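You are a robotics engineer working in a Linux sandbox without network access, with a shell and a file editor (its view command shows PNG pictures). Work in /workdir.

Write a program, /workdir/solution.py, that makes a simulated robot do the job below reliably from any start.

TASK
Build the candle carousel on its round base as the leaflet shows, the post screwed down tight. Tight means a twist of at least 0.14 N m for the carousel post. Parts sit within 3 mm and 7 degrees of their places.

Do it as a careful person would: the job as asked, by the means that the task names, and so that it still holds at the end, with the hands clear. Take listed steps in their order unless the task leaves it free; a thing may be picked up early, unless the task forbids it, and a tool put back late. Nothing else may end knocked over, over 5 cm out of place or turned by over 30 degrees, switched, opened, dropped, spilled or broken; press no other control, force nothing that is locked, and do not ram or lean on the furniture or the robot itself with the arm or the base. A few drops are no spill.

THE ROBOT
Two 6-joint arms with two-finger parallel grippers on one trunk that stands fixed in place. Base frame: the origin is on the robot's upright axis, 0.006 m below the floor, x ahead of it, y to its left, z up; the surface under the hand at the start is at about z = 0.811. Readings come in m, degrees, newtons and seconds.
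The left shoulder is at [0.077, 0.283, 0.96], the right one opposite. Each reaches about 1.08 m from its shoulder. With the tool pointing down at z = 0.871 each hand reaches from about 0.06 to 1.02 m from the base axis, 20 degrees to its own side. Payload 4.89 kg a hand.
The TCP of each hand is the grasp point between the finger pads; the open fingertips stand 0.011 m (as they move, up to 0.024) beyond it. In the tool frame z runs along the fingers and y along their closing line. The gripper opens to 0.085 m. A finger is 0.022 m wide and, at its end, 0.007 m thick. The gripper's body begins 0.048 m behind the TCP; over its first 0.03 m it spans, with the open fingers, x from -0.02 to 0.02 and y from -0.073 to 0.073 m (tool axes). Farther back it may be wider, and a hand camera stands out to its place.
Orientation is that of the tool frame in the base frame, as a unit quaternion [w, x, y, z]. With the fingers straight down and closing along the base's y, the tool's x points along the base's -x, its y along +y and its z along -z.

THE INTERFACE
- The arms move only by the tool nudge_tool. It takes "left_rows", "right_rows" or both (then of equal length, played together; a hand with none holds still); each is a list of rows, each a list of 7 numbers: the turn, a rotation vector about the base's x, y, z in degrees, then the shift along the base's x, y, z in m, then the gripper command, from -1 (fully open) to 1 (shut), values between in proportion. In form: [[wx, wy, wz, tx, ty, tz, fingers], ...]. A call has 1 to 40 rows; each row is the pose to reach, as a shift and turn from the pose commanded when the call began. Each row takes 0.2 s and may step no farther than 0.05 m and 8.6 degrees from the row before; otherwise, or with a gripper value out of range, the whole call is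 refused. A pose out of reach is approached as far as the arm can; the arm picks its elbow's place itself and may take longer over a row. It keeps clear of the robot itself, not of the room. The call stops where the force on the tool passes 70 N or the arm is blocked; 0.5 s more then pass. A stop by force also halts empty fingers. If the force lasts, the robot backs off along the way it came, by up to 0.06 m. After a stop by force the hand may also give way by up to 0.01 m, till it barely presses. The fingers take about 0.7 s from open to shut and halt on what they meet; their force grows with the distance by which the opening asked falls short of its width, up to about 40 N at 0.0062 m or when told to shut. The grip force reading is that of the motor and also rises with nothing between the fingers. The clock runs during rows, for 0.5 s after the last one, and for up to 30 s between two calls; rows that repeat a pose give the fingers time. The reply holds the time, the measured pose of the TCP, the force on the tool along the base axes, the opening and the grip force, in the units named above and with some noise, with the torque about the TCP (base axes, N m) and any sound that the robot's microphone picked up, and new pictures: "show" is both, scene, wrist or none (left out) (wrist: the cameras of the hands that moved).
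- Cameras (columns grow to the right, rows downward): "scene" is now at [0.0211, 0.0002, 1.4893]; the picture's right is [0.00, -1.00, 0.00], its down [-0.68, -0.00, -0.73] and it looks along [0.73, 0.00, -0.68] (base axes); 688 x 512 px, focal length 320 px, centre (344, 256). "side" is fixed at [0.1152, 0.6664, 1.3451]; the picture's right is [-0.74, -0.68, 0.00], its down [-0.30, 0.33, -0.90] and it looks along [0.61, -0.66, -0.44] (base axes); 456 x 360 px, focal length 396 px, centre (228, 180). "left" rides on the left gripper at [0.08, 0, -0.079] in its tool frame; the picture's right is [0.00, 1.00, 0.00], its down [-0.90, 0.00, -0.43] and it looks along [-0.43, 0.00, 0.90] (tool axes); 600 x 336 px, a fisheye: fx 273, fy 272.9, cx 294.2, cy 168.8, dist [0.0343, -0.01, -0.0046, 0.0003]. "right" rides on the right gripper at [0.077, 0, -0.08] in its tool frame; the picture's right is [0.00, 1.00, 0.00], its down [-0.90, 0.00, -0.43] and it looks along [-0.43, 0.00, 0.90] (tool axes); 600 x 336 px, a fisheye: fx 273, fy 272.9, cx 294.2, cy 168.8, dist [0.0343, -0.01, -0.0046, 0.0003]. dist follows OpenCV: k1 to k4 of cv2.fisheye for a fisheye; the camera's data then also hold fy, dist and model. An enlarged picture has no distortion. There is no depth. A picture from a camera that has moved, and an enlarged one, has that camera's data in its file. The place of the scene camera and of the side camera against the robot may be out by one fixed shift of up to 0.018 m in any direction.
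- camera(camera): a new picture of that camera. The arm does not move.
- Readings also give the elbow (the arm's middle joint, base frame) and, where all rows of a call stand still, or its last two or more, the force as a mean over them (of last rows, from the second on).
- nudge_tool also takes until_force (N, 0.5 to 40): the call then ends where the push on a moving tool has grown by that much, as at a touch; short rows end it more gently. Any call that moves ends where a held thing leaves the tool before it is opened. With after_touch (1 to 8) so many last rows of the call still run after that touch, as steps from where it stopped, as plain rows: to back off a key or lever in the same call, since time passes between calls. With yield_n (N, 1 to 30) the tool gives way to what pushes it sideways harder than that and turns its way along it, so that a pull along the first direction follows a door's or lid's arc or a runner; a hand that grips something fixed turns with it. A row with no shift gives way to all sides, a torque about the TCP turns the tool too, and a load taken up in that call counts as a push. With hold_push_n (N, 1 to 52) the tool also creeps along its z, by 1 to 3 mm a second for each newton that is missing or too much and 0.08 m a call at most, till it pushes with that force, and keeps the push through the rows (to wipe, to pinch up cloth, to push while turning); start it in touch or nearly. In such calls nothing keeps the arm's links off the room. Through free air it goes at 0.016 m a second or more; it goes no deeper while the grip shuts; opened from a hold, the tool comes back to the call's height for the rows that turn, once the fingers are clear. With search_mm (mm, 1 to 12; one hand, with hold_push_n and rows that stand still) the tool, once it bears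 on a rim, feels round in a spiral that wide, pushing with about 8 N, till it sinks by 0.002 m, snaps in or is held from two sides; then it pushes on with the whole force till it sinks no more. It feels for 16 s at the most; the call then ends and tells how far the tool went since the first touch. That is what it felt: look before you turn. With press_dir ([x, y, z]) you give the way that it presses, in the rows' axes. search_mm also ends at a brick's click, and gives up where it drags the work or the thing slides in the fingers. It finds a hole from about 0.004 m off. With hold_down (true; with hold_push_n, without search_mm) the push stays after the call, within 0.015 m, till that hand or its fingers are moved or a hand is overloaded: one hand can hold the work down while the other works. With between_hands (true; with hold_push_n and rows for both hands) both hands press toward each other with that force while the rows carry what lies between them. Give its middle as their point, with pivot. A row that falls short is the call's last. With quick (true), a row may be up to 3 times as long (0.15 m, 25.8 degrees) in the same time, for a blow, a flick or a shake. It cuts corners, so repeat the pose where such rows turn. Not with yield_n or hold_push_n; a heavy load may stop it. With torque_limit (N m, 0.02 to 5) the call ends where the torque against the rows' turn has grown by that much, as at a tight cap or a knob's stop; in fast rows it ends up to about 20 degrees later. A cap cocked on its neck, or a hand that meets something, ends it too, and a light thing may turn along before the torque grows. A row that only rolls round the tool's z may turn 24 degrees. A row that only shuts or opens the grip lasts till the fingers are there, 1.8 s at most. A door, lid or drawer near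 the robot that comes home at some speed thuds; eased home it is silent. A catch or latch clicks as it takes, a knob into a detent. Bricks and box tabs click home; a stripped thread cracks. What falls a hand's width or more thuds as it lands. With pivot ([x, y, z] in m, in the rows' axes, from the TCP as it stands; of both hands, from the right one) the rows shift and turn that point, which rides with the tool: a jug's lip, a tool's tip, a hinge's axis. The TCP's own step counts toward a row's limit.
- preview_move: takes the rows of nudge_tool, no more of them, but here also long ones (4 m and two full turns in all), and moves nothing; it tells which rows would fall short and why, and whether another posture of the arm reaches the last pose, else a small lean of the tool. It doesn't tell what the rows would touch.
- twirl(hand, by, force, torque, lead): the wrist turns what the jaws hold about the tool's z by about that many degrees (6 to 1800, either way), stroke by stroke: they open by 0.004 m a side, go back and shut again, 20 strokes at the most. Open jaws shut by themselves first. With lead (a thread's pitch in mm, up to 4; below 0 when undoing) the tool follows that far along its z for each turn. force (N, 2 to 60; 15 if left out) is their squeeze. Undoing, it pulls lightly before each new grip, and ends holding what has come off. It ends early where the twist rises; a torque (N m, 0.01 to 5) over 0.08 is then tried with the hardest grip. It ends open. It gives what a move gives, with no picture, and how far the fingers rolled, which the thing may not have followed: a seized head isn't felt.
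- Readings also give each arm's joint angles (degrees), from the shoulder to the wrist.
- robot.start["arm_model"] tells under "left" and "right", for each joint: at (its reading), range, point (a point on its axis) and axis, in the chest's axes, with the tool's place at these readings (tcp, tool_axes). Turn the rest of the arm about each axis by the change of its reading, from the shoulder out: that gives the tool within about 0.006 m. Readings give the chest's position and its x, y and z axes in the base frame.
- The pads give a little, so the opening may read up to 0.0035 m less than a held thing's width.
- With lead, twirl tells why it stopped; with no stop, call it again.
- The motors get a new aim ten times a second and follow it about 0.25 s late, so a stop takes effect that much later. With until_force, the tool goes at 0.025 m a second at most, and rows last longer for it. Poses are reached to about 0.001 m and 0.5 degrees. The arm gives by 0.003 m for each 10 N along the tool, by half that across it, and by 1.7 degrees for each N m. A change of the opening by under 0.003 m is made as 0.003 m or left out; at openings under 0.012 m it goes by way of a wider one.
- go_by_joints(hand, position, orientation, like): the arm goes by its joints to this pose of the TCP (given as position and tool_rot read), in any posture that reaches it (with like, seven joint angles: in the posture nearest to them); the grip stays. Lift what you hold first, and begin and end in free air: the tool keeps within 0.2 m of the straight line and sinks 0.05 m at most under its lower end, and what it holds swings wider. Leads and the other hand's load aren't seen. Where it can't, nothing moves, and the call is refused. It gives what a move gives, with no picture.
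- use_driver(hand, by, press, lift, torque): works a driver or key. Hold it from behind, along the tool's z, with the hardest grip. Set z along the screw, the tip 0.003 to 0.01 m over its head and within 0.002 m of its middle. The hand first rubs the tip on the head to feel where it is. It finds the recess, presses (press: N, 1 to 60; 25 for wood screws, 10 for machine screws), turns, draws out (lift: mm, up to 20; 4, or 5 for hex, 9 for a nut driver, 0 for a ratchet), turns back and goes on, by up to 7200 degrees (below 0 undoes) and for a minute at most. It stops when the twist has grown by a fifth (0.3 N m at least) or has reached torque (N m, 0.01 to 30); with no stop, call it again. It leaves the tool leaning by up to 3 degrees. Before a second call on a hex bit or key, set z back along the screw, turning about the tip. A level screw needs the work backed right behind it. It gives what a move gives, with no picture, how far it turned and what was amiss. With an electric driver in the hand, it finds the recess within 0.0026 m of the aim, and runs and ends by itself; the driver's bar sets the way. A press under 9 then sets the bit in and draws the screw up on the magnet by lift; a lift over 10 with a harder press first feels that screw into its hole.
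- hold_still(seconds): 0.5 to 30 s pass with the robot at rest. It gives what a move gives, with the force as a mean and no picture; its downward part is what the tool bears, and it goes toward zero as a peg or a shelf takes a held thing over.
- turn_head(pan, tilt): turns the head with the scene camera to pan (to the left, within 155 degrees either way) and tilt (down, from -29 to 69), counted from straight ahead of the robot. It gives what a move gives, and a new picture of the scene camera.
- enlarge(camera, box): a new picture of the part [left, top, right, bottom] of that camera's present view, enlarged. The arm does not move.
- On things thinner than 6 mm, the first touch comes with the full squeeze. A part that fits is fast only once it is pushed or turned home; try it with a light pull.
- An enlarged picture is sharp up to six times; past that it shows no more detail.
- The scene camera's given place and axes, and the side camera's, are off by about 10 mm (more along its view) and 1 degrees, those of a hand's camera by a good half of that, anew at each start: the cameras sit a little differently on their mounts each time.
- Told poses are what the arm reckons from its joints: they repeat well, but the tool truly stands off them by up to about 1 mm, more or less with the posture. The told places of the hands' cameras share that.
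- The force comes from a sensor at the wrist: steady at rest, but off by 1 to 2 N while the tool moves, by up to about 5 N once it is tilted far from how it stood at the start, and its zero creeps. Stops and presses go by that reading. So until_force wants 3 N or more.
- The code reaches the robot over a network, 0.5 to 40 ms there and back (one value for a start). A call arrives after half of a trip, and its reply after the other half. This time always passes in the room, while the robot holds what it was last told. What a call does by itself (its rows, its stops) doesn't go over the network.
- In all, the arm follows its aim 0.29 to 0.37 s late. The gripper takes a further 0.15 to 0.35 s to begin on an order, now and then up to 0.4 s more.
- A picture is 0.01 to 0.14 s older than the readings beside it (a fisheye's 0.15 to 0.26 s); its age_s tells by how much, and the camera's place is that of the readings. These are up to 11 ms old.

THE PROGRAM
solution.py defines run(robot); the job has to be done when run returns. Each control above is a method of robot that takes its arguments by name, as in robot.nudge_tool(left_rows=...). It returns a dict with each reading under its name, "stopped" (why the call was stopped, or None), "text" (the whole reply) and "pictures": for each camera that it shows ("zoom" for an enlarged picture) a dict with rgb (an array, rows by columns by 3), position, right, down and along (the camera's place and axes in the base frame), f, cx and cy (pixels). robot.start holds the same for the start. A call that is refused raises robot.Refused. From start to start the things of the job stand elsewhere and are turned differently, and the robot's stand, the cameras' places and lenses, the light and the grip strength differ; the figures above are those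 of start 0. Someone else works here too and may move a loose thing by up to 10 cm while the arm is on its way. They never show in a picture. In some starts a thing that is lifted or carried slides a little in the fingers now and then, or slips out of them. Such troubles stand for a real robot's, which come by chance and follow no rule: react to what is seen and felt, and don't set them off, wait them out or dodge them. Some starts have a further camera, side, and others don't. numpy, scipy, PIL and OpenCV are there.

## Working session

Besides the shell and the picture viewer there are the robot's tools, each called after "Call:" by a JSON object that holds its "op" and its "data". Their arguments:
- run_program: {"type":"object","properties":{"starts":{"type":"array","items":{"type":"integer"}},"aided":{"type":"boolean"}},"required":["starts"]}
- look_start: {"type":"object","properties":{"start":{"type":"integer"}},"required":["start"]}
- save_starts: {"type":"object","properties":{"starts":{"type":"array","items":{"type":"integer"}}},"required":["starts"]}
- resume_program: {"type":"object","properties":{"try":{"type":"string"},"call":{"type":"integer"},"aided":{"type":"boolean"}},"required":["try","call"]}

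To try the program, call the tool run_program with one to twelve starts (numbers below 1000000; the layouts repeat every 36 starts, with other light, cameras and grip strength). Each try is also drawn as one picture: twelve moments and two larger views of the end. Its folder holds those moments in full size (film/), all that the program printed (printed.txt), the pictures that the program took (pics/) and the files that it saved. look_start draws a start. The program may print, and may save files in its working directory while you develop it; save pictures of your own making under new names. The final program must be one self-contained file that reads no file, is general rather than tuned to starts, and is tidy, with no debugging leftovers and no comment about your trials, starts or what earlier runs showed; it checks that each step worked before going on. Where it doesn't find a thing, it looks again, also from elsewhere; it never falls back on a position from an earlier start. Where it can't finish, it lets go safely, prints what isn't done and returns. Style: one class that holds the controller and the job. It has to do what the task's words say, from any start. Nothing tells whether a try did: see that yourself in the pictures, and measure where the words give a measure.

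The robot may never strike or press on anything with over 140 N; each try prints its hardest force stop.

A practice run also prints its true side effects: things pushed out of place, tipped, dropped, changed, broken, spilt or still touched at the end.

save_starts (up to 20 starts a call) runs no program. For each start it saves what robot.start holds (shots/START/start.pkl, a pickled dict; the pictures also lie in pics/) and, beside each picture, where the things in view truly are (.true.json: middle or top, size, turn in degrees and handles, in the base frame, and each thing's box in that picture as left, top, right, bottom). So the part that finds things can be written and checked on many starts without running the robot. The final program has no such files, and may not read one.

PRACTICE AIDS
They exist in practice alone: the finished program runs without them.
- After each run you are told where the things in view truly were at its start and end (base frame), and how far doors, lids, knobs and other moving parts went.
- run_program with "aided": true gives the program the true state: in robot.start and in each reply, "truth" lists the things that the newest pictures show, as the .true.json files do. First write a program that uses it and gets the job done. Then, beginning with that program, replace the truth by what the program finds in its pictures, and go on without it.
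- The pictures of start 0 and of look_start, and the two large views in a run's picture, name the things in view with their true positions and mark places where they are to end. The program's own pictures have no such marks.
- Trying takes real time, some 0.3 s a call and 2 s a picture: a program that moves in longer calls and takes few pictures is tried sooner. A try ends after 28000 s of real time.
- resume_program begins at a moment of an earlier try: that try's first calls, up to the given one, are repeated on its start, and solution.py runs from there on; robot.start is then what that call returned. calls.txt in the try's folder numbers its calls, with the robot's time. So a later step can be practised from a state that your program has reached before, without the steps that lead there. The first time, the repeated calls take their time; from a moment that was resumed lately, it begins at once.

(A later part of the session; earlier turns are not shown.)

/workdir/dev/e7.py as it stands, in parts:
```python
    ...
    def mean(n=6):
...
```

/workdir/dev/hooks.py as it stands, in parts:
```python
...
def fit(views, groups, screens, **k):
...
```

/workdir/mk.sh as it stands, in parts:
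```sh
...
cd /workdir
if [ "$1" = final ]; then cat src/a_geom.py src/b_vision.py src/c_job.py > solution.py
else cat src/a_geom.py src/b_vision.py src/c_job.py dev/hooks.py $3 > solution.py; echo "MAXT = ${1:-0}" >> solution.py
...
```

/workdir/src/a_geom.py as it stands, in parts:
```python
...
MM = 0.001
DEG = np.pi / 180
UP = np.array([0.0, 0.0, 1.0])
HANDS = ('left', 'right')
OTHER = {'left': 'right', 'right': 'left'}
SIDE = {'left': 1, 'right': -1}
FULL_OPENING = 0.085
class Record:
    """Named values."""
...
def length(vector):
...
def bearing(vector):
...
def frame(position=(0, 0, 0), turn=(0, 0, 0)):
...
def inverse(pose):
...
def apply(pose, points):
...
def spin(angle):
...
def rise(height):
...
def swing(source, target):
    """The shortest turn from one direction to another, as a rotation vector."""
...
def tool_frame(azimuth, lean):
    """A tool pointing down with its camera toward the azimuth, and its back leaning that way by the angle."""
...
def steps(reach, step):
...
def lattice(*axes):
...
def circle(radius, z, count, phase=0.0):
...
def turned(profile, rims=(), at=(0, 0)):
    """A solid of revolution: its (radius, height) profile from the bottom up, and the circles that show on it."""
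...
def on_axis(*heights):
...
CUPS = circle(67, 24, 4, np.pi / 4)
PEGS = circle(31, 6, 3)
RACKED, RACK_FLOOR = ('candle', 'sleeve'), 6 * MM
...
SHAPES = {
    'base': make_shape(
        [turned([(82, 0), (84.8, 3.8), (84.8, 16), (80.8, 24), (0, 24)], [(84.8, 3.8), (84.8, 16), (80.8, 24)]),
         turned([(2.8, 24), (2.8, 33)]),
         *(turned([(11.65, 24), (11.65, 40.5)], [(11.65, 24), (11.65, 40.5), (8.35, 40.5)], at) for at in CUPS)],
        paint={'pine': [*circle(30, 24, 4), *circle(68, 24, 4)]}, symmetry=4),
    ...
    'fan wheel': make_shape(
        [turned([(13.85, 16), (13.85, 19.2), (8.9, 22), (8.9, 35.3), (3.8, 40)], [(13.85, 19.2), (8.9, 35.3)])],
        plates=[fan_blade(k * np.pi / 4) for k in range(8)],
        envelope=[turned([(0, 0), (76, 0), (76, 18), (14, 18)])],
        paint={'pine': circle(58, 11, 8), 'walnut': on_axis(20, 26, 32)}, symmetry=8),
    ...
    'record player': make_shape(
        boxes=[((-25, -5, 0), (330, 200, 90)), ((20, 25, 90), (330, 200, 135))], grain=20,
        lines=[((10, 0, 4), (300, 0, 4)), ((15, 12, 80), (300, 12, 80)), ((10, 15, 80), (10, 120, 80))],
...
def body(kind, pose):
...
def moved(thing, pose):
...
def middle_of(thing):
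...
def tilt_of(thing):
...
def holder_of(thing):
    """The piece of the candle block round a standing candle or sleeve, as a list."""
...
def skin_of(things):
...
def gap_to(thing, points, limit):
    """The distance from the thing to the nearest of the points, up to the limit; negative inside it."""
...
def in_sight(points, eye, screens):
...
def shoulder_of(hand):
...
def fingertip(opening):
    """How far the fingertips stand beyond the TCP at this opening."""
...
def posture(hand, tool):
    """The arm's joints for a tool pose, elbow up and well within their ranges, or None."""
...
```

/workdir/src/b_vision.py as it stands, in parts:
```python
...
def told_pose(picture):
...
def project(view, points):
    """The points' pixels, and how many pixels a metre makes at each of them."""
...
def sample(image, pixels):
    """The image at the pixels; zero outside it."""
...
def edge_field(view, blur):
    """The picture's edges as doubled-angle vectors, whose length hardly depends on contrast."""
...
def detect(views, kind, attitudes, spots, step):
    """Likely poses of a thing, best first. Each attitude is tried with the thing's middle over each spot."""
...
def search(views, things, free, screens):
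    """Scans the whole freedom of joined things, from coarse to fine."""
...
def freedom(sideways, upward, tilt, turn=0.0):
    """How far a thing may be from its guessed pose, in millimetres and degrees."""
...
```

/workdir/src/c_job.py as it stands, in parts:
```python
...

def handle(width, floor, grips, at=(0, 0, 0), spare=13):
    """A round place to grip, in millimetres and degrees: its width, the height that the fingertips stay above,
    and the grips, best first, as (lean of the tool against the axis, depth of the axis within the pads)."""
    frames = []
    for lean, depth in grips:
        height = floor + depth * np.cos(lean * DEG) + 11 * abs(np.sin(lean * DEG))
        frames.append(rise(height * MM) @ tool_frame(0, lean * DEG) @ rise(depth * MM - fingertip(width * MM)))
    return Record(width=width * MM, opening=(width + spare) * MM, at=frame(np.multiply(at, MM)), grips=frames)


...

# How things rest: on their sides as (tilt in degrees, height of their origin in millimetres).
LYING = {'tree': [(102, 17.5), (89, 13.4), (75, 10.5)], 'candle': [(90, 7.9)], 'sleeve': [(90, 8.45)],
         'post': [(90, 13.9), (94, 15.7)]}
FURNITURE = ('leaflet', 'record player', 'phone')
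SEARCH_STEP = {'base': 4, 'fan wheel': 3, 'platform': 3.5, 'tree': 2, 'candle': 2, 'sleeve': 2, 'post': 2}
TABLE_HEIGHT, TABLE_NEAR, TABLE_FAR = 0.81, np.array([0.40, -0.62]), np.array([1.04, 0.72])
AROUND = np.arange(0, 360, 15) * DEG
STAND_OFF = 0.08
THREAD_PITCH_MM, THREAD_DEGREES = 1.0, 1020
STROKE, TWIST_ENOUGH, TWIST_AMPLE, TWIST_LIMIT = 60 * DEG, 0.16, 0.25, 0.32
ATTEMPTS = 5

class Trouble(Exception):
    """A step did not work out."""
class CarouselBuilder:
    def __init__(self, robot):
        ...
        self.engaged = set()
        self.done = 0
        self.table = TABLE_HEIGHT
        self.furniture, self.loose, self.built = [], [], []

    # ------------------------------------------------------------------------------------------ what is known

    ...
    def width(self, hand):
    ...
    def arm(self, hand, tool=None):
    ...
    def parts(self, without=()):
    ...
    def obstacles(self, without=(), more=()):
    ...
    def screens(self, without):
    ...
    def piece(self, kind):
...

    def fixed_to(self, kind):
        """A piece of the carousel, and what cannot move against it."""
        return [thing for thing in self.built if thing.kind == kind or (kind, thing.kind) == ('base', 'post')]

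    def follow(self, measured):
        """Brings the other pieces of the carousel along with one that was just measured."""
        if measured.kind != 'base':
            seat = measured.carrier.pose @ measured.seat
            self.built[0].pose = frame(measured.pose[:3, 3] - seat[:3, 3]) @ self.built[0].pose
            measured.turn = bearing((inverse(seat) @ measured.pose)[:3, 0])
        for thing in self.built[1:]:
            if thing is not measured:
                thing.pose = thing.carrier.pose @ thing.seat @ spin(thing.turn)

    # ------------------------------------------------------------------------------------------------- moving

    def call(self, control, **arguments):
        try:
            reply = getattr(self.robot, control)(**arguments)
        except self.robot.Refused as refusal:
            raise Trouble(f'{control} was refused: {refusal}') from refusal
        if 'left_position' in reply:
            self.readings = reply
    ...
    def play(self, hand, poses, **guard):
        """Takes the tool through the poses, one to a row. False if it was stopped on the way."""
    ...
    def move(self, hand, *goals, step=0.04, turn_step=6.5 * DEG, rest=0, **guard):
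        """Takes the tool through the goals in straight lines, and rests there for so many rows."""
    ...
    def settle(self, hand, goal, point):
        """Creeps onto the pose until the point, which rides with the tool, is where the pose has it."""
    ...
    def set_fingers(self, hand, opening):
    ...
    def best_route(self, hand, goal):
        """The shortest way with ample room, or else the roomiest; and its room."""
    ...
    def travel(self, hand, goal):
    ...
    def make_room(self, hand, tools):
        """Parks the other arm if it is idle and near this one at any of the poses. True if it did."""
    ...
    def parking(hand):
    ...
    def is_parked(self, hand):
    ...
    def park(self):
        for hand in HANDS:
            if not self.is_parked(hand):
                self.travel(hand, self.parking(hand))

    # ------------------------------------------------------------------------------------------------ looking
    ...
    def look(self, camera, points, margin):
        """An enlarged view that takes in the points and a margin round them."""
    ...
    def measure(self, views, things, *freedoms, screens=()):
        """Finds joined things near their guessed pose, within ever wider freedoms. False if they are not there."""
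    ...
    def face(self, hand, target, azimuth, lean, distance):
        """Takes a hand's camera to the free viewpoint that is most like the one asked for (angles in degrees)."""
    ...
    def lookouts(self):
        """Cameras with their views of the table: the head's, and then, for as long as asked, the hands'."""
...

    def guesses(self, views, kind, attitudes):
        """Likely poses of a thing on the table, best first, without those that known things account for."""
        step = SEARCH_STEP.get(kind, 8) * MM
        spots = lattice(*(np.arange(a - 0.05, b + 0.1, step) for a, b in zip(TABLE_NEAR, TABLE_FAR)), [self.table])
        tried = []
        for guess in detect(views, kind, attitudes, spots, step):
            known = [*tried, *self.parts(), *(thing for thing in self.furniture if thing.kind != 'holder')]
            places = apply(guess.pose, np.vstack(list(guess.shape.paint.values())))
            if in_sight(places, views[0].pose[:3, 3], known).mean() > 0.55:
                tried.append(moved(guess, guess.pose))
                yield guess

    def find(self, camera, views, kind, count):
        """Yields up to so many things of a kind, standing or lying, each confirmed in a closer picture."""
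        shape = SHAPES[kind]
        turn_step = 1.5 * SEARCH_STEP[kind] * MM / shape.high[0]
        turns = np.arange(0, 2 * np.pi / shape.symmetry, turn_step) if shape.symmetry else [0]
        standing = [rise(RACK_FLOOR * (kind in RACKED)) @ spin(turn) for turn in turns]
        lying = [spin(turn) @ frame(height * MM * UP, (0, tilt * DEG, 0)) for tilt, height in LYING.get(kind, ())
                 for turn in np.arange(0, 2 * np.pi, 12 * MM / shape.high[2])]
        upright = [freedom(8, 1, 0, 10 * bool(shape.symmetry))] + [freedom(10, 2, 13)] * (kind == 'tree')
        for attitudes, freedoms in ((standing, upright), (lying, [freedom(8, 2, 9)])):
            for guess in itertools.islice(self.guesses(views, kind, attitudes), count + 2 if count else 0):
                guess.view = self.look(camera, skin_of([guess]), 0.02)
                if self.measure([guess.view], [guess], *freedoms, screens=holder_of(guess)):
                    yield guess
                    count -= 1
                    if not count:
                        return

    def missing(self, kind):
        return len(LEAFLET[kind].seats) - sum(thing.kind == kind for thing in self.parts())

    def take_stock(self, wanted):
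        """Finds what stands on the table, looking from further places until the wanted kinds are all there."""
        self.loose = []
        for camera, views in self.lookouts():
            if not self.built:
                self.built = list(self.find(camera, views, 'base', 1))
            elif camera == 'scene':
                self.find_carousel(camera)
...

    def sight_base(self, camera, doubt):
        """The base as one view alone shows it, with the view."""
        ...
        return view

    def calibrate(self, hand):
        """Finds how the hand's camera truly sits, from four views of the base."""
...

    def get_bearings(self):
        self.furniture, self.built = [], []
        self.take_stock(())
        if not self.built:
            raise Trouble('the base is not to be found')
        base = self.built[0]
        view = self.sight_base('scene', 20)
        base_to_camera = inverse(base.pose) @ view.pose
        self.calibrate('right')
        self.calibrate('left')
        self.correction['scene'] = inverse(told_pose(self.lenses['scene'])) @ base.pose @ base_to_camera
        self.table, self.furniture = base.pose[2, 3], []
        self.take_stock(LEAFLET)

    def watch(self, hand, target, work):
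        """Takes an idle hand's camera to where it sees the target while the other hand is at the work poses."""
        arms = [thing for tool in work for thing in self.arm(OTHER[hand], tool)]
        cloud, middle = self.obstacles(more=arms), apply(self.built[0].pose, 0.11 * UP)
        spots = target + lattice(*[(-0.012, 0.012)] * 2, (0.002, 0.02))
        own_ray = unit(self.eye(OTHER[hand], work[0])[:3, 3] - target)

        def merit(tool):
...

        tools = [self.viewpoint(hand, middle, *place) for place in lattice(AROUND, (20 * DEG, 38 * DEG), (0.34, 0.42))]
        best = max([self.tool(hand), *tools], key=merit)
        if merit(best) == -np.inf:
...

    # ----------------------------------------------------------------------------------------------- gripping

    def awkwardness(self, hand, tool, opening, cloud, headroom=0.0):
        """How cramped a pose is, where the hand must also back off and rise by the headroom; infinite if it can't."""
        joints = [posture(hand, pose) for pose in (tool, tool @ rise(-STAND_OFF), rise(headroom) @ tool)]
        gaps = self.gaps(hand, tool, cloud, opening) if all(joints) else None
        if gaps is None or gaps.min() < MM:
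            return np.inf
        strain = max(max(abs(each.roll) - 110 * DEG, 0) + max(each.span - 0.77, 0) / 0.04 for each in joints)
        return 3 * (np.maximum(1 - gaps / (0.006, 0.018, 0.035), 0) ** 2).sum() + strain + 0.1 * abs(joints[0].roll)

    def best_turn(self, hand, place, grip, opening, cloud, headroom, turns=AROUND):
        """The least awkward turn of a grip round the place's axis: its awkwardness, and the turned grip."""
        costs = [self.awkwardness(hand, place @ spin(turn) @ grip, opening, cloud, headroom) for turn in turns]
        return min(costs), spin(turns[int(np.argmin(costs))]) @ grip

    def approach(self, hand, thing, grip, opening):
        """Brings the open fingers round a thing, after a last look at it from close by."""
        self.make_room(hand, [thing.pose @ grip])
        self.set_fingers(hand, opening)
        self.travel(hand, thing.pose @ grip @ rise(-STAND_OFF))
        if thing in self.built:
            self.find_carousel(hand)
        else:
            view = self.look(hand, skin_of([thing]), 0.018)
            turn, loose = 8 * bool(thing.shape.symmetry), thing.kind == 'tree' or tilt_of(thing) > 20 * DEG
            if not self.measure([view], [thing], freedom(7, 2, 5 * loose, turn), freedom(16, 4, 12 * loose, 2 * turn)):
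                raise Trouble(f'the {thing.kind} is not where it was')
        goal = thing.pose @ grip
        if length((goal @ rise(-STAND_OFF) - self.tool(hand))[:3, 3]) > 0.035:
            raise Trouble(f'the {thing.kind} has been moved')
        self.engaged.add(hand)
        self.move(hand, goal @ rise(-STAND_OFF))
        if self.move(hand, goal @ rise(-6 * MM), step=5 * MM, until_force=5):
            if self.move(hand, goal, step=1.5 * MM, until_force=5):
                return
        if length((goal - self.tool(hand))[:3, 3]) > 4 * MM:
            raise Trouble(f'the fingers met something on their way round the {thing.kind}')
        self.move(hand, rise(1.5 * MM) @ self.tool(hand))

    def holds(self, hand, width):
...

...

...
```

```bash
cd /workdir && cp -r src dev/src_v1 && python - <<'E'
import re
p='src/c_job.py'; s=open(p).read()
def rep(a,b,cnt=1):
    global s
    assert s.count(a)>=1,(a,)
    assert cnt!=1 or s.count(a)==1,(a,s.count(a))
    s=s.replace(a,b)
def between(a,b,new):
    global s
    i=s.index(a); j=s.index(b,i); s=s[:i]+new+s[j:]

between('def handle(','# How things rest','''def grips_round(width, floor, ways, spare=13):
    """Grips on a round place, in millimetres and degrees: its width, the height that the fingertips stay above,
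    and the ways, best first, as (lean of the tool against the axis, depth of the axis within the pads)."""
    grips = []
    for lean, depth in ways:
        height = floor + depth * np.cos(lean * DEG) + 11 * abs(np.sin(lean * DEG))
        pose = rise(height * MM) @ tool_frame(0, lean * DEG) @ rise(depth * MM - fingertip(width * MM))
        grips.append(Record(pose=pose, width=width * MM, opening=(width + spare) * MM))
    return grips


def assembly_step(carrier, seats, entry, grips):
    """What carries a part, its seats on that, and how far above a seat it first meets it, in millimetres."""
    return Record(carrier=carrier, seats=[frame(np.multiply(seat, MM)) for seat in seats], entry=entry * MM,
                  grips=grips)


ROD_GRIPS = grips_round(6, 152, [(0, 18), (20, 14)], spare=24)
FOOT_GRIPS = grips_round(27.8, 4, [(40, 11), (47, 11)])
PRESSING_GRIPS = grips_round(0, 3, [(15, 0), (28, 0)], spare=0)
FROM_THE_SIDE = [(-65, 2.2), (-55, 0.3), (-75, 3.8), (-86, 5.5)]
LEAFLET = {
    'post': assembly_step('base', on_axis(27), 7, ROD_GRIPS + grips_round(27.8, 2, [(-55, 7), (-70, 9)])),
    'platform': assembly_step('base', on_axis(54), 155, grips_round(18, 7.5, [(38, 11), (45, 11), (-45, 11)])),
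    'tree': assembly_step('platform', PEGS, 10, grips_round(26.8, 5, [(18, 9), (30, 9), (5, 11), (45, 9), (-40, 9),
                                                                      (-55, 6), (-45, 4), (-70, 6), (-82, 7)])),
    'sleeve': assembly_step('base', on_axis(76), 133,
                            grips_round(16.9, 74, [(10, 14), (25, 12), (40, 10), *FROM_THE_SIDE])),
    'candle': assembly_step('base', CUPS, 16.5,
                            grips_round(15.8, 46, [(15, 12), (28, 11), (0, 12), (42, 9), *FROM_THE_SIDE])),
    'fan wheel': assembly_step('base', on_axis(193), 16, grips_round(17.8, 23.2, [(0, 7), (15, 6), (30, 4)], spare=20)),
}

''')
rep('''STROKE, TWIST_ENOUGH, TWIST_AMPLE, TWIST_LIMIT = 60 * DEG, 0.16, 0.25, 0.32
ATTEMPTS = 5''','''STROKE, MOST_STROKES, TWIST_ENOUGH, TWIST_LIMIT = 60 * DEG, 14, 0.15, 0.32
MOST_SETBACKS_IN_A_ROW, MOST_SETBACKS = 7, 25''')
rep('''        self.done = 0
        self.table = TABLE_HEIGHT
        self.furniture, self.loose, self.built = [], [], []
''','''        self.done = 0
        self.table = TABLE_HEIGHT
        self.furniture, self.loose, self.built = [], [], []
        self.plain_spots, self.tried = [], []
''')
between('    def fixed_to(','    def follow(','''    def fixed_to(self, kind):
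        """The base with its post, or the platform with its trees."""
        return [thing for thing in self.built if thing.kind in (kind, 'post' if kind == 'base' else 'tree')]

    def free_seats(self, kind):
        return [seat for seat in LEAFLET[kind].seats if not any(thing.seat is seat for thing in self.built[1:])]

    def missing(self, kind):
        return len(LEAFLET[kind].seats) - sum(thing.kind == kind for thing in self.parts())

    def count_in(self, part, seat):
        """Makes a measured part a piece of the carousel if it sits on the seat. True if it does."""
        carrier = self.piece(LEAFLET[part.kind].carrier)
        off = inverse(carrier.pose @ seat) @ part.pose
        if length(off[:2, 3]) > 3 * MM or abs(off[2, 3]) > 2.5 * MM or length(off[:2, 2]) > 6 * DEG:
            return False
        part.carrier, part.seat, part.turn = carrier, seat, bearing(off[:3, 0])
        self.loose = [thing for thing in self.loose if thing is not part]
        self.built.append(part)
        return True

''')
rep('''                thing.pose = thing.carrier.pose @ thing.seat @ spin(thing.turn)
''','''                sunk = self.post_sunk * (thing.kind == 'post')
                thing.pose = thing.carrier.pose @ thing.seat @ frame(-sunk * UP, thing.turn * UP)
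''')
rep('''        self.table = TABLE_HEIGHT
''','''        self.table, self.post_sunk = TABLE_HEIGHT, 0.0
''')
rep('''        for hand in HANDS:
            if not self.is_parked(hand):
                self.travel(hand, self.parking(hand))
''','''        for hand in HANDS:
            if not self.is_parked(hand):
                self.travel(hand, self.parking(hand))
''')
between('    def guesses(','    def sight_base(','''    def guesses(self, views, kind, attitudes):
        """Likely poses of a thing on the table, best first, without those that known things account for."""
        step = SEARCH_STEP.get(kind, 8) * MM
        spots = lattice(*(np.arange(a - 0.08, b + 0.1, step) for a, b in zip(TABLE_NEAR, TABLE_FAR)), [self.table])
        for base in self.built[:1]:
            spots[np.linalg.norm(spots - base.pose[:3, 3], axis=1) < 0.08, 2] += CUPS[0, 2] * MM
        offered = []
        for guess in detect(views, kind, attitudes, spots, step):
            known = [*offered, *self.parts(), *(thing for thing in self.furniture if thing.kind != 'holder')]
            places = apply(guess.pose, np.vstack(list(guess.shape.paint.values())))
            if in_sight(places, views[0].pose[:3, 3], known).mean() > 0.55 and not any(
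                    other.kind == kind and not in_sight(middle_of(other)[None], views[0].pose[:3, 3], [guess])
                    for other in self.parts()):
                offered.append(moved(guess, guess.pose))
                yield guess

    def find(self, camera, views, kind, count):
        """Yields up to so many things of a kind, standing or lying, each confirmed in a closer picture."""
        shape = SHAPES[kind]
        turn_step = 1.5 * SEARCH_STEP[kind] * MM / shape.high[0]
        turns = np.arange(0, 2 * np.pi / shape.symmetry, turn_step) if shape.symmetry else [0]
        standing = [rise(RACK_FLOOR * (kind in RACKED)) @ spin(turn) for turn in turns]
        lying = [spin(turn) @ frame(height * MM * UP, (0, tilt * DEG, 0)) for tilt, height in LYING.get(kind, ())
                 for turn in np.arange(0, 2 * np.pi, 12 * MM / shape.high[2])]
        upright = [freedom(8, 1, 0, 10 * bool(shape.symmetry))] + [freedom(10, 2, 13)] * (kind == 'tree')
        for attitudes, freedoms in ((standing, upright), (lying, [freedom(8, 2, 9)])):
            for guess in itertools.islice(self.guesses(views, kind, attitudes), count + 2 if count else 0):
                guess.view = self.look(camera, skin_of([guess]), 0.02)
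                if self.measure([guess.view], [guess], *freedoms, screens=holder_of(guess)):
                    yield guess
                    count -= 1
                    if not count:
                        return

    def find_seated(self, camera, kind):
        """Counts in the parts of a kind that turn out to sit in their places."""
        for seat in self.free_seats(kind):
            part = body(kind, self.piece(LEAFLET[kind].carrier).pose @ seat)
            turn = 180 / part.shape.symmetry if part.shape.symmetry else 0
            view = self.look(camera, skin_of([part]), 0.02)
            if self.measure([view], [part], freedom(2, 0, 2, turn)) > 0.55:
                self.count_in(part, seat)

    def find_carousel(self, camera):
        """Measures the base again, which may have been pushed some way. False if the camera does not show it."""
        base, group, poses = self.built[0], self.fixed_to('base'), [thing.pose for thing in self.built]
        if not self.measure([self.look(camera, skin_of([base]), 0.02)], group, freedom(10, 2, 0, 10)) > 0.55:
            view = self.look(camera, skin_of([base]), 0.12)
            search([view], group, freedom(120, 0, 0, 45), self.screens(self.built))
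            self.follow(base)
            if not self.measure([self.look(camera, skin_of([base]), 0.02)], group, freedom(10, 2, 0, 10)):
                for thing, pose in zip(self.built, poses):
                    thing.pose = pose
                return False
        self.follow(base)
        return True

    def find_again(self, hand, part):
        """Measures a loose part from close by. If it rests on something, the earlier view helps to place it."""
        view = self.look(hand, skin_of([part]), 0.025)
        turn, tipsy = 8 * bool(part.shape.symmetry), part.kind == 'tree' or tilt_of(part) > 20 * DEG
        if self.measure([view], [part], freedom(7, 2, 5 * tipsy, turn), freedom(16, 7, 12, 2 * turn)) > 0.55:
            return True
        guess = part.pose
        search([view, part.view], [part], freedom(30, 25, 30, 2 * turn), self.screens([part]))
        if self.measure([view], [part], freedom(3, 2, 3, turn)):
            return True
        part.pose = guess
        return False

    def take_stock(self, wanted):
        """Finds what stands on the table, looking from further places until the wanted kinds are all there."""
        self.loose = [part for part in self.loose if part.kind not in wanted]
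        located = False
        for camera, views in self.lookouts():
            if not self.built:
                self.built = list(self.find(camera, views, 'base', 1))
                located = bool(self.built)
            located = located or bool(self.built) and self.find_carousel(camera)
            if located and len(wanted) == 1:
                self.find_seated(camera, *wanted)
            for kind in ('fan wheel', 'platform', 'candle', 'tree', 'post', 'sleeve'):
                for part in self.find(camera, views, kind, max(self.missing(kind), 0)):
                    self.loose.append(part)
                    self.furniture += holder_of(part)
            if located and all(self.missing(kind) <= 0 for kind in wanted):
                return
        if not located:
            raise Trouble('the base is not to be found')

    def survey(self, wanted):
        """Starts afresh: finds the large things, the parts, and the plain spots of the table between the parts."""
        self.furniture, self.loose = [], []
        view = self.look('scene', lattice(*zip(TABLE_NEAR, TABLE_FAR), (self.table, self.table + 0.28)), 0.0)
        for kind in FURNITURE:
            best = self.guesses([view], kind, [spin(turn) for turn in steps(30 * DEG, 3 * DEG)])
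            self.furniture += [thing for thing in itertools.islice(best, 1) if thing.score > 0.25]
        self.take_stock(wanted)
        places = [middle_of(part) * (1, 1, 0) + self.table * UP for part in self.parts()]
        spots = np.vstack([np.linspace(places[0], place, 30) for place in places])
        self.plain_spots = spots[np.abs(sample(edge_field(view, 4), project(view, spots)[0])).max(1) < 0.25]

''')
between('    def get_bearings(','    def watch(','''    def get_bearings(self):
        """Finds everything roughly, calibrates the cameras, and finds everything again."""
        for hand in HANDS:
            if not self.built and self.tool(hand)[2, 3] < 1.16:
                self.move(hand, frame((-0.03, 0, 1.18 - self.tool(hand)[2, 3])) @ self.tool(hand))
        self.park()
        self.built = []
        self.survey(())
        base = self.built[0]
        view = self.sight_base('scene', 20)
        base_to_camera = inverse(base.pose) @ view.pose
        self.calibrate('right')
        self.calibrate('left')
        self.correction['scene'] = inverse(told_pose(self.lenses['scene'])) @ base.pose @ base_to_camera
        self.table = base.pose[2, 3]
        self.park()
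        self.survey(LEAFLET)

''')
between('        best = max([self.tool(hand), *tools], key=merit)','    # ----------------------------------------------------------------------------------------------- gripping','''        for tool in sorted([self.tool(hand), *tools], key=merit, reverse=True)[:6]:
            if merit(tool) > -np.inf and self.best_route(hand, tool)[1] > 0.01:
                self.set_fingers(hand, FULL_OPENING)
                self.travel(hand, tool)
                return hand
        self.travel(hand, self.parking(hand))
        return 'scene'

''')
i=s.index('    # ----------------------------------------------------------------------------------------------- gripping')
s=s[:i]+'''    # ----------------------------------------------------------------------------------------------- gripping

    def awkwardness(self, hand, place, grip, cloud, headroom=0.0):
        """How cramped a grip is, where the hand must also back off and rise by the headroom; infinite if it can't.
        Poses that were tried in vain count as awkward too."""
        tool = place @ grip.pose
        joints = [posture(hand, pose) for pose in (tool, tool @ rise(-STAND_OFF), rise(headroom) @ tool)]
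        gaps = self.gaps(hand, tool, cloud, grip.opening) if all(joints) else None
        if gaps is None or gaps.min() < MM:
            return np.inf
        cramp = (np.maximum(1 - gaps / (0.006, 0.018, 0.035), 0) ** 2).sum()
        strain = max(max(abs(each.roll) - 110 * DEG, 0) + max(each.span - 0.77, 0) / 0.04 for each in joints)
        repeats = sum(length((tool - old)[:3, 3]) < 0.02 and np.abs(tool - old).max() < 0.35 for old in self.tried)
        return 3 * cramp + strain + 0.1 * abs(joints[0].roll) + repeats

    def best_turn(self, hand, place, grip, cloud, headroom):
        """The least awkward turn of a grip round the place's axis: its awkwardness, and the turned grip."""
        grips = [moved(grip, spin(turn + bearing(place[2, :3])) @ grip.pose) for turn in AROUND]
        costs = [self.awkwardness(hand, place, each, cloud, headroom) for each in grips]
        return min(costs), grips[int(np.argmin(costs))]

    def approach(self, hand, thing, grip):
        """Brings the open fingers round a thing, after a last look at it from close by."""
        self.tried.append(thing.pose @ grip.pose)
        self.make_room(hand, [thing.pose @ grip.pose])
        self.set_fingers(hand, grip.opening)
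        self.travel(hand, thing.pose @ grip.pose @ rise(-STAND_OFF))
        if not (self.find_carousel(hand) if thing in self.built else self.find_again(hand, thing)):
            raise Trouble(f'the {thing.kind} is not where it was')
        goal = thing.pose @ grip.pose
        if length((goal @ rise(-STAND_OFF) - self.tool(hand))[:3, 3]) > 0.045:
            raise Trouble(f'the {thing.kind} has been moved')
        self.engaged.add(hand)
        self.move(hand, goal @ rise(-STAND_OFF))
        if self.move(hand, goal @ rise(-6 * MM), step=5 * MM, until_force=5):
            if self.move(hand, goal, step=1.5 * MM, until_force=5):
                return
        if length((goal - self.tool(hand))[:3, 3]) > 4 * MM:
            raise Trouble(f'the fingers met something on their way round the {thing.kind}')
        self.move(hand, rise(1.5 * MM) @ self.tool(hand))

    def clasp(self, hand, grip):
        self.set_fingers(hand, 0.0)
        if not max(grip.width - 5 * MM, 1.5 * MM) < self.width(hand) < grip.width + 2.5 * MM:
            raise Trouble(f'the {hand} hand did not get its grip')

    def release(self, hand, opening):
        self.load[hand] = None
        self.set_fingers(hand, opening)
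        self.move(hand, self.tool(hand) @ rise(-STAND_OFF), step=0.012, rest=2)
        self.engaged.discard(hand)

    def pick_up(self, hand, part, grip):
        self.approach(hand, part, grip)
        self.clasp(hand, grip)
        part.in_hand, part.grip, self.load[hand] = inverse(self.tool(hand)) @ part.pose, grip, part
        self.move(hand, rise(0.045) @ self.tool(hand), step=8 * MM)
        self.check_load(hand)

    def check_load(self, hand):
        part = self.load[hand]
        if self.width(hand) < 1.5 * MM:
            self.load[hand] = None
            self.loose.remove(part)
            raise Trouble(f'the {part.kind} slipped out of the fingers')

    def over(self, hand, place, height):
        """The tool pose that has the held part in line with a place, so high above it."""
        part = self.load[hand]
        upright = frame(apply(place, height * UP), swing(part.pose[:3, 2], place[:3, 2]))
        return upright @ frame(-part.pose[:3, 3]) @ self.tool(hand)

    def set_down(self, hand):
        """Stands the held part on a free spot of the table near the carousel."""
        part = self.load[hand]
        cloud, grip = self.obstacles([part]), moved(part.grip, inverse(part.in_hand))

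        def remoteness(spot):
            return length(spot - middle_of(self.built[0])) - 10 * gap_to(moved(part, frame(spot)), cloud, 0.06)

        for spot in sorted(self.plain_spots, key=remoteness):
            cost, turned_grip = self.best_turn(hand, frame(spot), grip, cloud, 0.04)
            if cost < 3:
                self.travel(hand, frame(spot + 0.03 * UP) @ turned_grip.pose)
                self.move(hand, rise(-0.06) @ self.tool(hand), step=1.5 * MM, until_force=4)
                return self.release(hand, grip.opening)
        raise Trouble(f'there is no spot to put the {part.kind} down')

    def let_go(self):
        for hand in sorted(self.engaged):
            if self.load[hand] and self.width(hand) > 1.5 * MM:
                self.set_down(hand)
            else:
                self.release(hand, min(max(self.opening[hand], self.width(hand) + 0.013), FULL_OPENING))

    # ------------------------------------------------------------------------------------------------ building

    def plan(self, kind):
        """Chooses the part, seat, hand and grip that are least awkward for the next part of a kind; far seats come
        first. A grip that cannot seat the part is the last choice: it serves to stand the part somewhere better."""
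        step, cloud = LEAFLET[kind], self.obstacles()
        carrier = self.piece(step.carrier)
        seats = sorted(self.free_seats(kind), key=lambda at: -length((carrier.pose @ at)[:3, 3] - shoulder_of('left')))
        best = Record(cost=np.inf)
        for (rank, grip), hand in itertools.product(enumerate(step.grips), HANDS):
            if 0.15 * rank > best.cost:
                break
            for part in (thing for thing in self.loose if thing.kind == kind):
                take, turned_grip = self.best_turn(hand, part.pose, grip, cloud, 0.05)
                take += 0.15 * rank + 0.5 * length(middle_of(part) - shoulder_of(hand))
                for order, seat in enumerate(seats):
                    if take + 0.6 * order < best.cost:
                        put = min(self.best_turn(hand, carrier.pose @ seat, grip, cloud, step.entry + 0.03)[0], 12)
                        if take + 0.6 * order + put < best.cost:
                            best = Record(cost=take + 0.6 * order + put, part=part, seat=seat, hand=hand,
                                          grip=turned_grip)
        if best.cost == np.inf:
            raise Trouble(f'there is no {kind} that a hand can take')
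        return best

    def compare(self, hand, observer, part, carrier):
        """Measures a part and its carrier against each other, from two sides."""
        group = self.fixed_to(carrier.kind)
        views = [self.look(hand, skin_of([part]), 0.045), self.look(observer, skin_of([part, *group]), 0.012)]
        if not self.measure(views, group, freedom(4, 1, 0, 4), freedom(15, 3, 0, 180 / carrier.shape.symmetry)):
            self.find_carousel(observer)
            raise Trouble(f'the {carrier.kind} is not where it was')
        self.follow(carrier)
        turn = 3 * bool(part.shape.symmetry)
        if not self.measure(views, [part], freedom(3.5, 3, 2, turn), freedom(14, 12, 14, turn)):
            raise Trouble(f'the {part.kind} is not where it should be')
        fit(views, [([part], freedom(2, 2, 2, turn)), (group, freedom(2, 2, 1, 2))], self.screens([part, *group]))
        self.follow(carrier)

    def line_up(self, hand, observer, carrier, seat, entry):
        """Brings the held part to just above where it meets its carrier, looking again after any larger correction."""
        part = self.load[hand]
        for _ in range(4):
            self.check_load(hand)
            self.compare(hand, observer, part, carrier)
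            part.in_hand = inverse(self.tool(hand)) @ part.pose
            place = carrier.pose @ seat
            off = inverse(place) @ part.pose
            goal = self.over(hand, place, entry + 3 * MM)
            if length(off[:2, 3]) > 2 * MM:
                self.move(hand, self.over(hand, place, max(off[2, 3], entry + 8 * MM)), step=5 * MM, turn_step=3 * DEG)
            self.settle(hand, goal, apply(place, entry * UP))
            if length(off[:2, 3]) < MM and length(off[:2, 2]) < DEG and off[2, 3] < entry + 10 * MM:
                return

    def lower(self, hand, place, entry):
        """Lowers the held part by touch. Gives the height above its seat at which it came to bear."""
        legs = [(entry - 4 * MM, 0.8 * MM, 4), (4 * MM, 3 * MM, 6), (-6 * MM, 0.8 * MM, 4)]
        for height, step, force in legs if entry > 0.012 else legs[2:]:
            if not self.move(hand, self.over(hand, place, height), step=step, until_force=force):
                break
        self.check_load(hand)
        return (inverse(place) @ self.load[hand].pose)[2, 3]

    def feel_home(self, hand, place, entry, reach):
        """Lowers the held part, and while it catches at the entry tries again close by. True if it went home."""
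        height = entry + 2 * MM
        for aside in [*np.zeros((2, 3)), *circle(reach, 0, 4)]:
            aim = place @ frame(aside)
            self.settle(hand, self.over(hand, aim, height + MM), apply(aim, entry * UP))
            height = self.lower(hand, aim, entry)
            if abs(height - entry) > 3.5 * MM:
                break
        return -3.5 * MM < height < 2 * MM

    def insert(self, hand, seat):
        """Carries the held part to its seat and lowers it home. Gives the camera that watches."""
        part = self.load[hand]
        step = LEAFLET[part.kind]
        carrier, hover = self.piece(step.carrier), step.entry + 0.02
        place, held = carrier.pose @ seat, moved(part.grip, inverse(part.in_hand))
        cost, grip = self.best_turn(hand, place, held, self.obstacles([part]), hover)
        if cost == np.inf:
            raise Trouble(f'the {part.kind} cannot be seated as it is held')
        work = [place @ rise(hover) @ grip.pose, place @ grip.pose, place @ grip.pose @ rise(-STAND_OFF)]
        self.tried.append(work[1])
        self.make_room(hand, work)
        self.travel(hand, work[0])
        self.check_load(hand)
        observer = self.watch(OTHER[hand], apply(place, step.entry * UP), work)
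        for reach in (0.6 * MM, 1.2 * MM, 0.6 * MM):
            self.line_up(hand, observer, carrier, seat, step.entry)
            if self.feel_home(hand, carrier.pose @ seat, step.entry, reach):
                return observer
            self.move(hand, self.over(hand, carrier.pose @ seat, step.entry + 8 * MM), step=5 * MM, rest=2)
        raise Trouble(f'the {part.kind} does not go home')

    def add(self, kind):
        """Puts one more part of a kind in its place."""
        if not self.free_seats(kind):
            return
        plan = self.plan(kind)
        self.pick_up(plan.hand, plan.part, plan.grip)
        try:
            observer = self.insert(plan.hand, plan.seat)
        except Trouble:
            if not self.load[plan.hand]:
                raise
            observer = self.insert(plan.hand, plan.seat)
        self.release(plan.hand, plan.grip.opening)
        self.compare(plan.hand, observer, plan.part, self.piece(LEAFLET[kind].carrier))
        if not self.count_in(plan.part, plan.seat):
            raise Trouble(f'the {kind} does not sit in its place')

    def run_down(self):
        """Spins the post down its thread by the top of its rod."""
        post, cloud = self.piece('post'), self.obstacles()
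        options = [(*self.best_turn(hand, post.pose, ROD_GRIPS[0], cloud, 0), hand) for hand in HANDS]
        _, grip, hand = min(options, key=lambda option: option[0] + length((self.tool(option[2]) - post.pose)[:2, 3]))
        self.make_room(hand, [post.pose @ spin(turn) @ grip.pose for turn in steps(120 * DEG, 30 * DEG)])
        self.approach(hand, post, grip)
        self.clasp(hand, grip)
        self.move(hand, self.tool(hand) @ spin(80 * DEG), hold_push_n=4)
        left = THREAD_DEGREES - 80
        while left > 30:
            reply = self.call('twirl', hand=hand, by=left, force=40, lead=THREAD_PITCH_MM)
            left = 0 if reply['stopped'] else left - max(reply['fingers rolled'], 60)
        self.release(hand, grip.opening)
        self.post_sunk = THREAD_PITCH_MM * MM * THREAD_DEGREES / 360
        self.follow(post.carrier)
        self.find_carousel(hand)

    def moment(self, hand, count=1):
        """The torque on the hand about the post's axis, as a mean of so many readings."""
        post = self.piece('post').pose
        lever = (self.tool(hand) - post)[:3, 3]
        replies = [self.readings, *(self.call('hold_still', seconds=0.5) for _ in range(count - 1))]
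        return np.mean([reply[f'{hand}_torque'] + np.cross(lever, reply[f'{hand}_wrist_force'])
                        for reply in replies], 0) @ post[:3, 2]

    def plan_tightening(self):
        """A grip on the post's foot with room for a stroke, and a place for the other hand to hold the base down."""
        base, post, cloud = self.built[0], self.piece('post'), self.obstacles()
        sweep = [post.pose @ spin(share * STROKE) for share in (0, 0.5, 1)]
        options = []
        for hand, grip, turn in itertools.product(HANDS, FOOT_GRIPS, AROUND):
            grip = moved(grip, spin(turn) @ grip.pose)
            cost = max(self.awkwardness(hand, place, grip, cloud) for place in sweep)
            options.append(Record(cost=cost + SIDE[hand] * (sweep[1] @ grip.pose)[1, 2], hand=hand, grip=grip))
        holds = [moved(grip, frame(spot * MM) @ spin(turn) @ grip.pose)
                 for spot in circle(62, CUPS[0, 2], 4) for grip in PRESSING_GRIPS for turn in AROUND[::2]]
        for option in sorted(options, key=lambda option: option.cost)[:8]:
            tools = [place @ option.grip.pose @ rise(-back) for place in sweep for back in (0, STAND_OFF)]
            cloud = self.obstacles(more=[thing for tool in tools for thing in self.arm(option.hand, tool)])
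            costs = [self.awkwardness(OTHER[option.hand], base.pose, hold, cloud) for hold in holds]
            if option.cost + min(costs) < np.inf:
                return option.hand, option.grip, holds[int(np.argmin(costs))]
        raise Trouble('the hands have no room to tighten the post')

    def stroke(self, hand, grip):
        """Winds back, grips the foot and turns it in small steps. Gives the twist after each step."""
        post = self.piece('post').pose
        tools = [post @ spin(turn) @ grip.pose for turn in np.linspace(STROKE, 0, 11)]
        self.move(hand, tools[-1], rest=2)
        idle_at_end = self.moment(hand, 2)
        self.play(hand, tools[::-1] + tools[:1] * 2)
        idle = np.linspace(self.moment(hand, 2), idle_at_end, len(tools))
        self.clasp(hand, grip)
        twists = []
        for tool, zero in zip(tools[1:], idle[1:]):
            self.move(hand, tool, turn_step=3 * DEG, rest=2)
            twists.append(self.moment(hand) - zero)
            if twists[-1] > TWIST_LIMIT:
                break
        self.set_fingers(hand, grip.opening)
        return np.array(twists)

    def tighten(self):
        """Turns the post by its thick foot, with the base held down, until two strokes have met enough twist."""
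        hand, grip, hold = self.plan_tightening()
        helper, firm_strokes = OTHER[hand], 0
        self.approach(helper, self.built[0], hold)
        self.play(helper, [self.tool(helper)] * 8, hold_push_n=18, hold_down=True, press_dir=[0, 0, -1])
        if (self.built[0].pose @ hold.pose - self.tool(helper))[2, 3] > 0.012:
            raise Trouble('the base is not under the fingers')
        self.approach(hand, self.piece('post'), grip)
        for _ in range(MOST_STROKES):
            twists = self.stroke(hand, grip)
            firm_strokes += bool(twists.max() > TWIST_LIMIT or (twists > TWIST_ENOUGH).sum() >= 3)
            if firm_strokes == 2:
                self.release(hand, grip.opening)
                return self.release(helper, 0.0)
        raise Trouble('the post does not come tight')

    def inspect(self):
        """Looks the carousel over with the hands clear of it. Pieces that no camera shows are taken off the list."""
        unseen = self.built[2:]
        for camera in ('scene', *HANDS):
            self.park()
            if unseen and camera in HANDS:
                self.face(camera, apply(self.built[0].pose, 0.11 * UP), 180 - 50 * SIDE[camera], 30, 0.36)
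            if unseen and self.find_carousel(camera):
                view = self.look(camera, skin_of(self.built), 0.01)
                unseen = [part for part in unseen if not self.measure(
                    [view], [part], freedom(2, 1, 3, 180 / part.shape.symmetry if part.shape.symmetry else 0))]
        self.park()
        if unseen:
            self.built = [thing for thing in self.built if thing not in unseen]
            self.done = min(index for index, task in enumerate(self.tasks()) if task.kinds == (unseen[0].kind,))
            raise Trouble(f'the {unseen[0].kind} is no longer in its place')

    def tasks(self):
        """The whole job in the leaflet's order, each task with the kinds of part to look for if it goes wrong."""
        def task(name, action, *kinds):
            return Record(name=name, do=functools.partial(action, *kinds), kinds=kinds)

        adding = [task(f'fit {kind} {number + 1} of {len(step.seats)}', self.add, kind)
                  for kind, step in LEAFLET.items() for number in range(len(step.seats))]
        return [task('find the parts', self.get_bearings), adding[0], task('screw the post down', self.run_down),
                task('tighten the post', self.tighten), *adding[1:], task('check the carousel', self.inspect)]

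    def build(self):
        """Works through the tasks. After any trouble it lets go, looks at the table afresh and tries again."""
        tasks, setbacks, in_a_row = self.tasks(), 0, 0
        while self.done < len(tasks) and setbacks < MOST_SETBACKS and in_a_row < MOST_SETBACKS_IN_A_ROW:
            try:
                if in_a_row and self.done:
                    self.let_go()
                    self.take_stock(tasks[self.done].kinds)
                self.perform(tasks[self.done])
                in_a_row = 0
            except Trouble as trouble:
                print(f'Trouble: {trouble}.')
                setbacks, in_a_row = setbacks + 1, in_a_row + 1
        if self.done == len(tasks):
            return print('The carousel is built.')
        try:
            self.let_go()
            self.park()
        except Trouble as trouble:
            print(f'Trouble: {trouble}.')
        print('Not done:', '; '.join(task.name for task in tasks[self.done:]))

    def perform(self, task):
        task.do()
        self.done, self.tried = self.done + 1, []


def run(robot):
    CarouselBuilder(robot).build()
'''
open(p,'w').write(s)

p='src/a_geom.py'; s=open(p).read()
rep("envelope=[turned([(0, 0), (76, 0), (76, 18), (14, 18)])],","""envelope=[turned([(size, 10 - size / 1.6), (size, 10 + size / 1.6)], at=at)
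                  for radius, size in ((30, 6), (46, 10), (62, 14.5)) for at in circle(radius, 0, 8)],""")
rep("[turned([(13.85, 16), (13.85, 19.2),","[turned([(13.85, 16), (13.85, 19.2),")
rep("boxes=[((-25, -5, 0), (330, 200, 90)), ((20, 25, 90), (330, 200, 135))]","boxes=[((-25, -5, 0), (330, 420, 90)), ((20, 25, 90), (330, 200, 135))]")
open(p,'w').write(s)
E
grep -n "fan wheel': make_shape" -A8 src/a_geom.py
```

```text
201:    'fan wheel': make_shape(
202-        [turned([(13.85, 16), (13.85, 19.2), (8.9, 22), (8.9, 35.3), (3.8, 40)], [(13.85, 19.2), (8.9, 35.3)])],
203-        plates=[fan_blade(k * np.pi / 4) for k in range(8)],
204-        envelope=[turned([(size, 10 - size / 1.6), (size, 10 + size / 1.6)], at=at)
205-                  for radius, size in ((30, 6), (46, 10), (62, 14.5)) for at in circle(radius, 0, 8)],
206-        paint={'pine': circle(58, 11, 8), 'walnut': on_axis(20, 26, 32)}, symmetry=8),
207-    'holder': make_shape(envelope=[turned([(25, 0), (25, 24), (12, 24)])]),
208-    'leaflet': make_shape(
209-        boxes=[((x, -210, 1.77 * x), (193, 210, 1.77 * (x + 10))) for x in range(0, 150, 10)],
```

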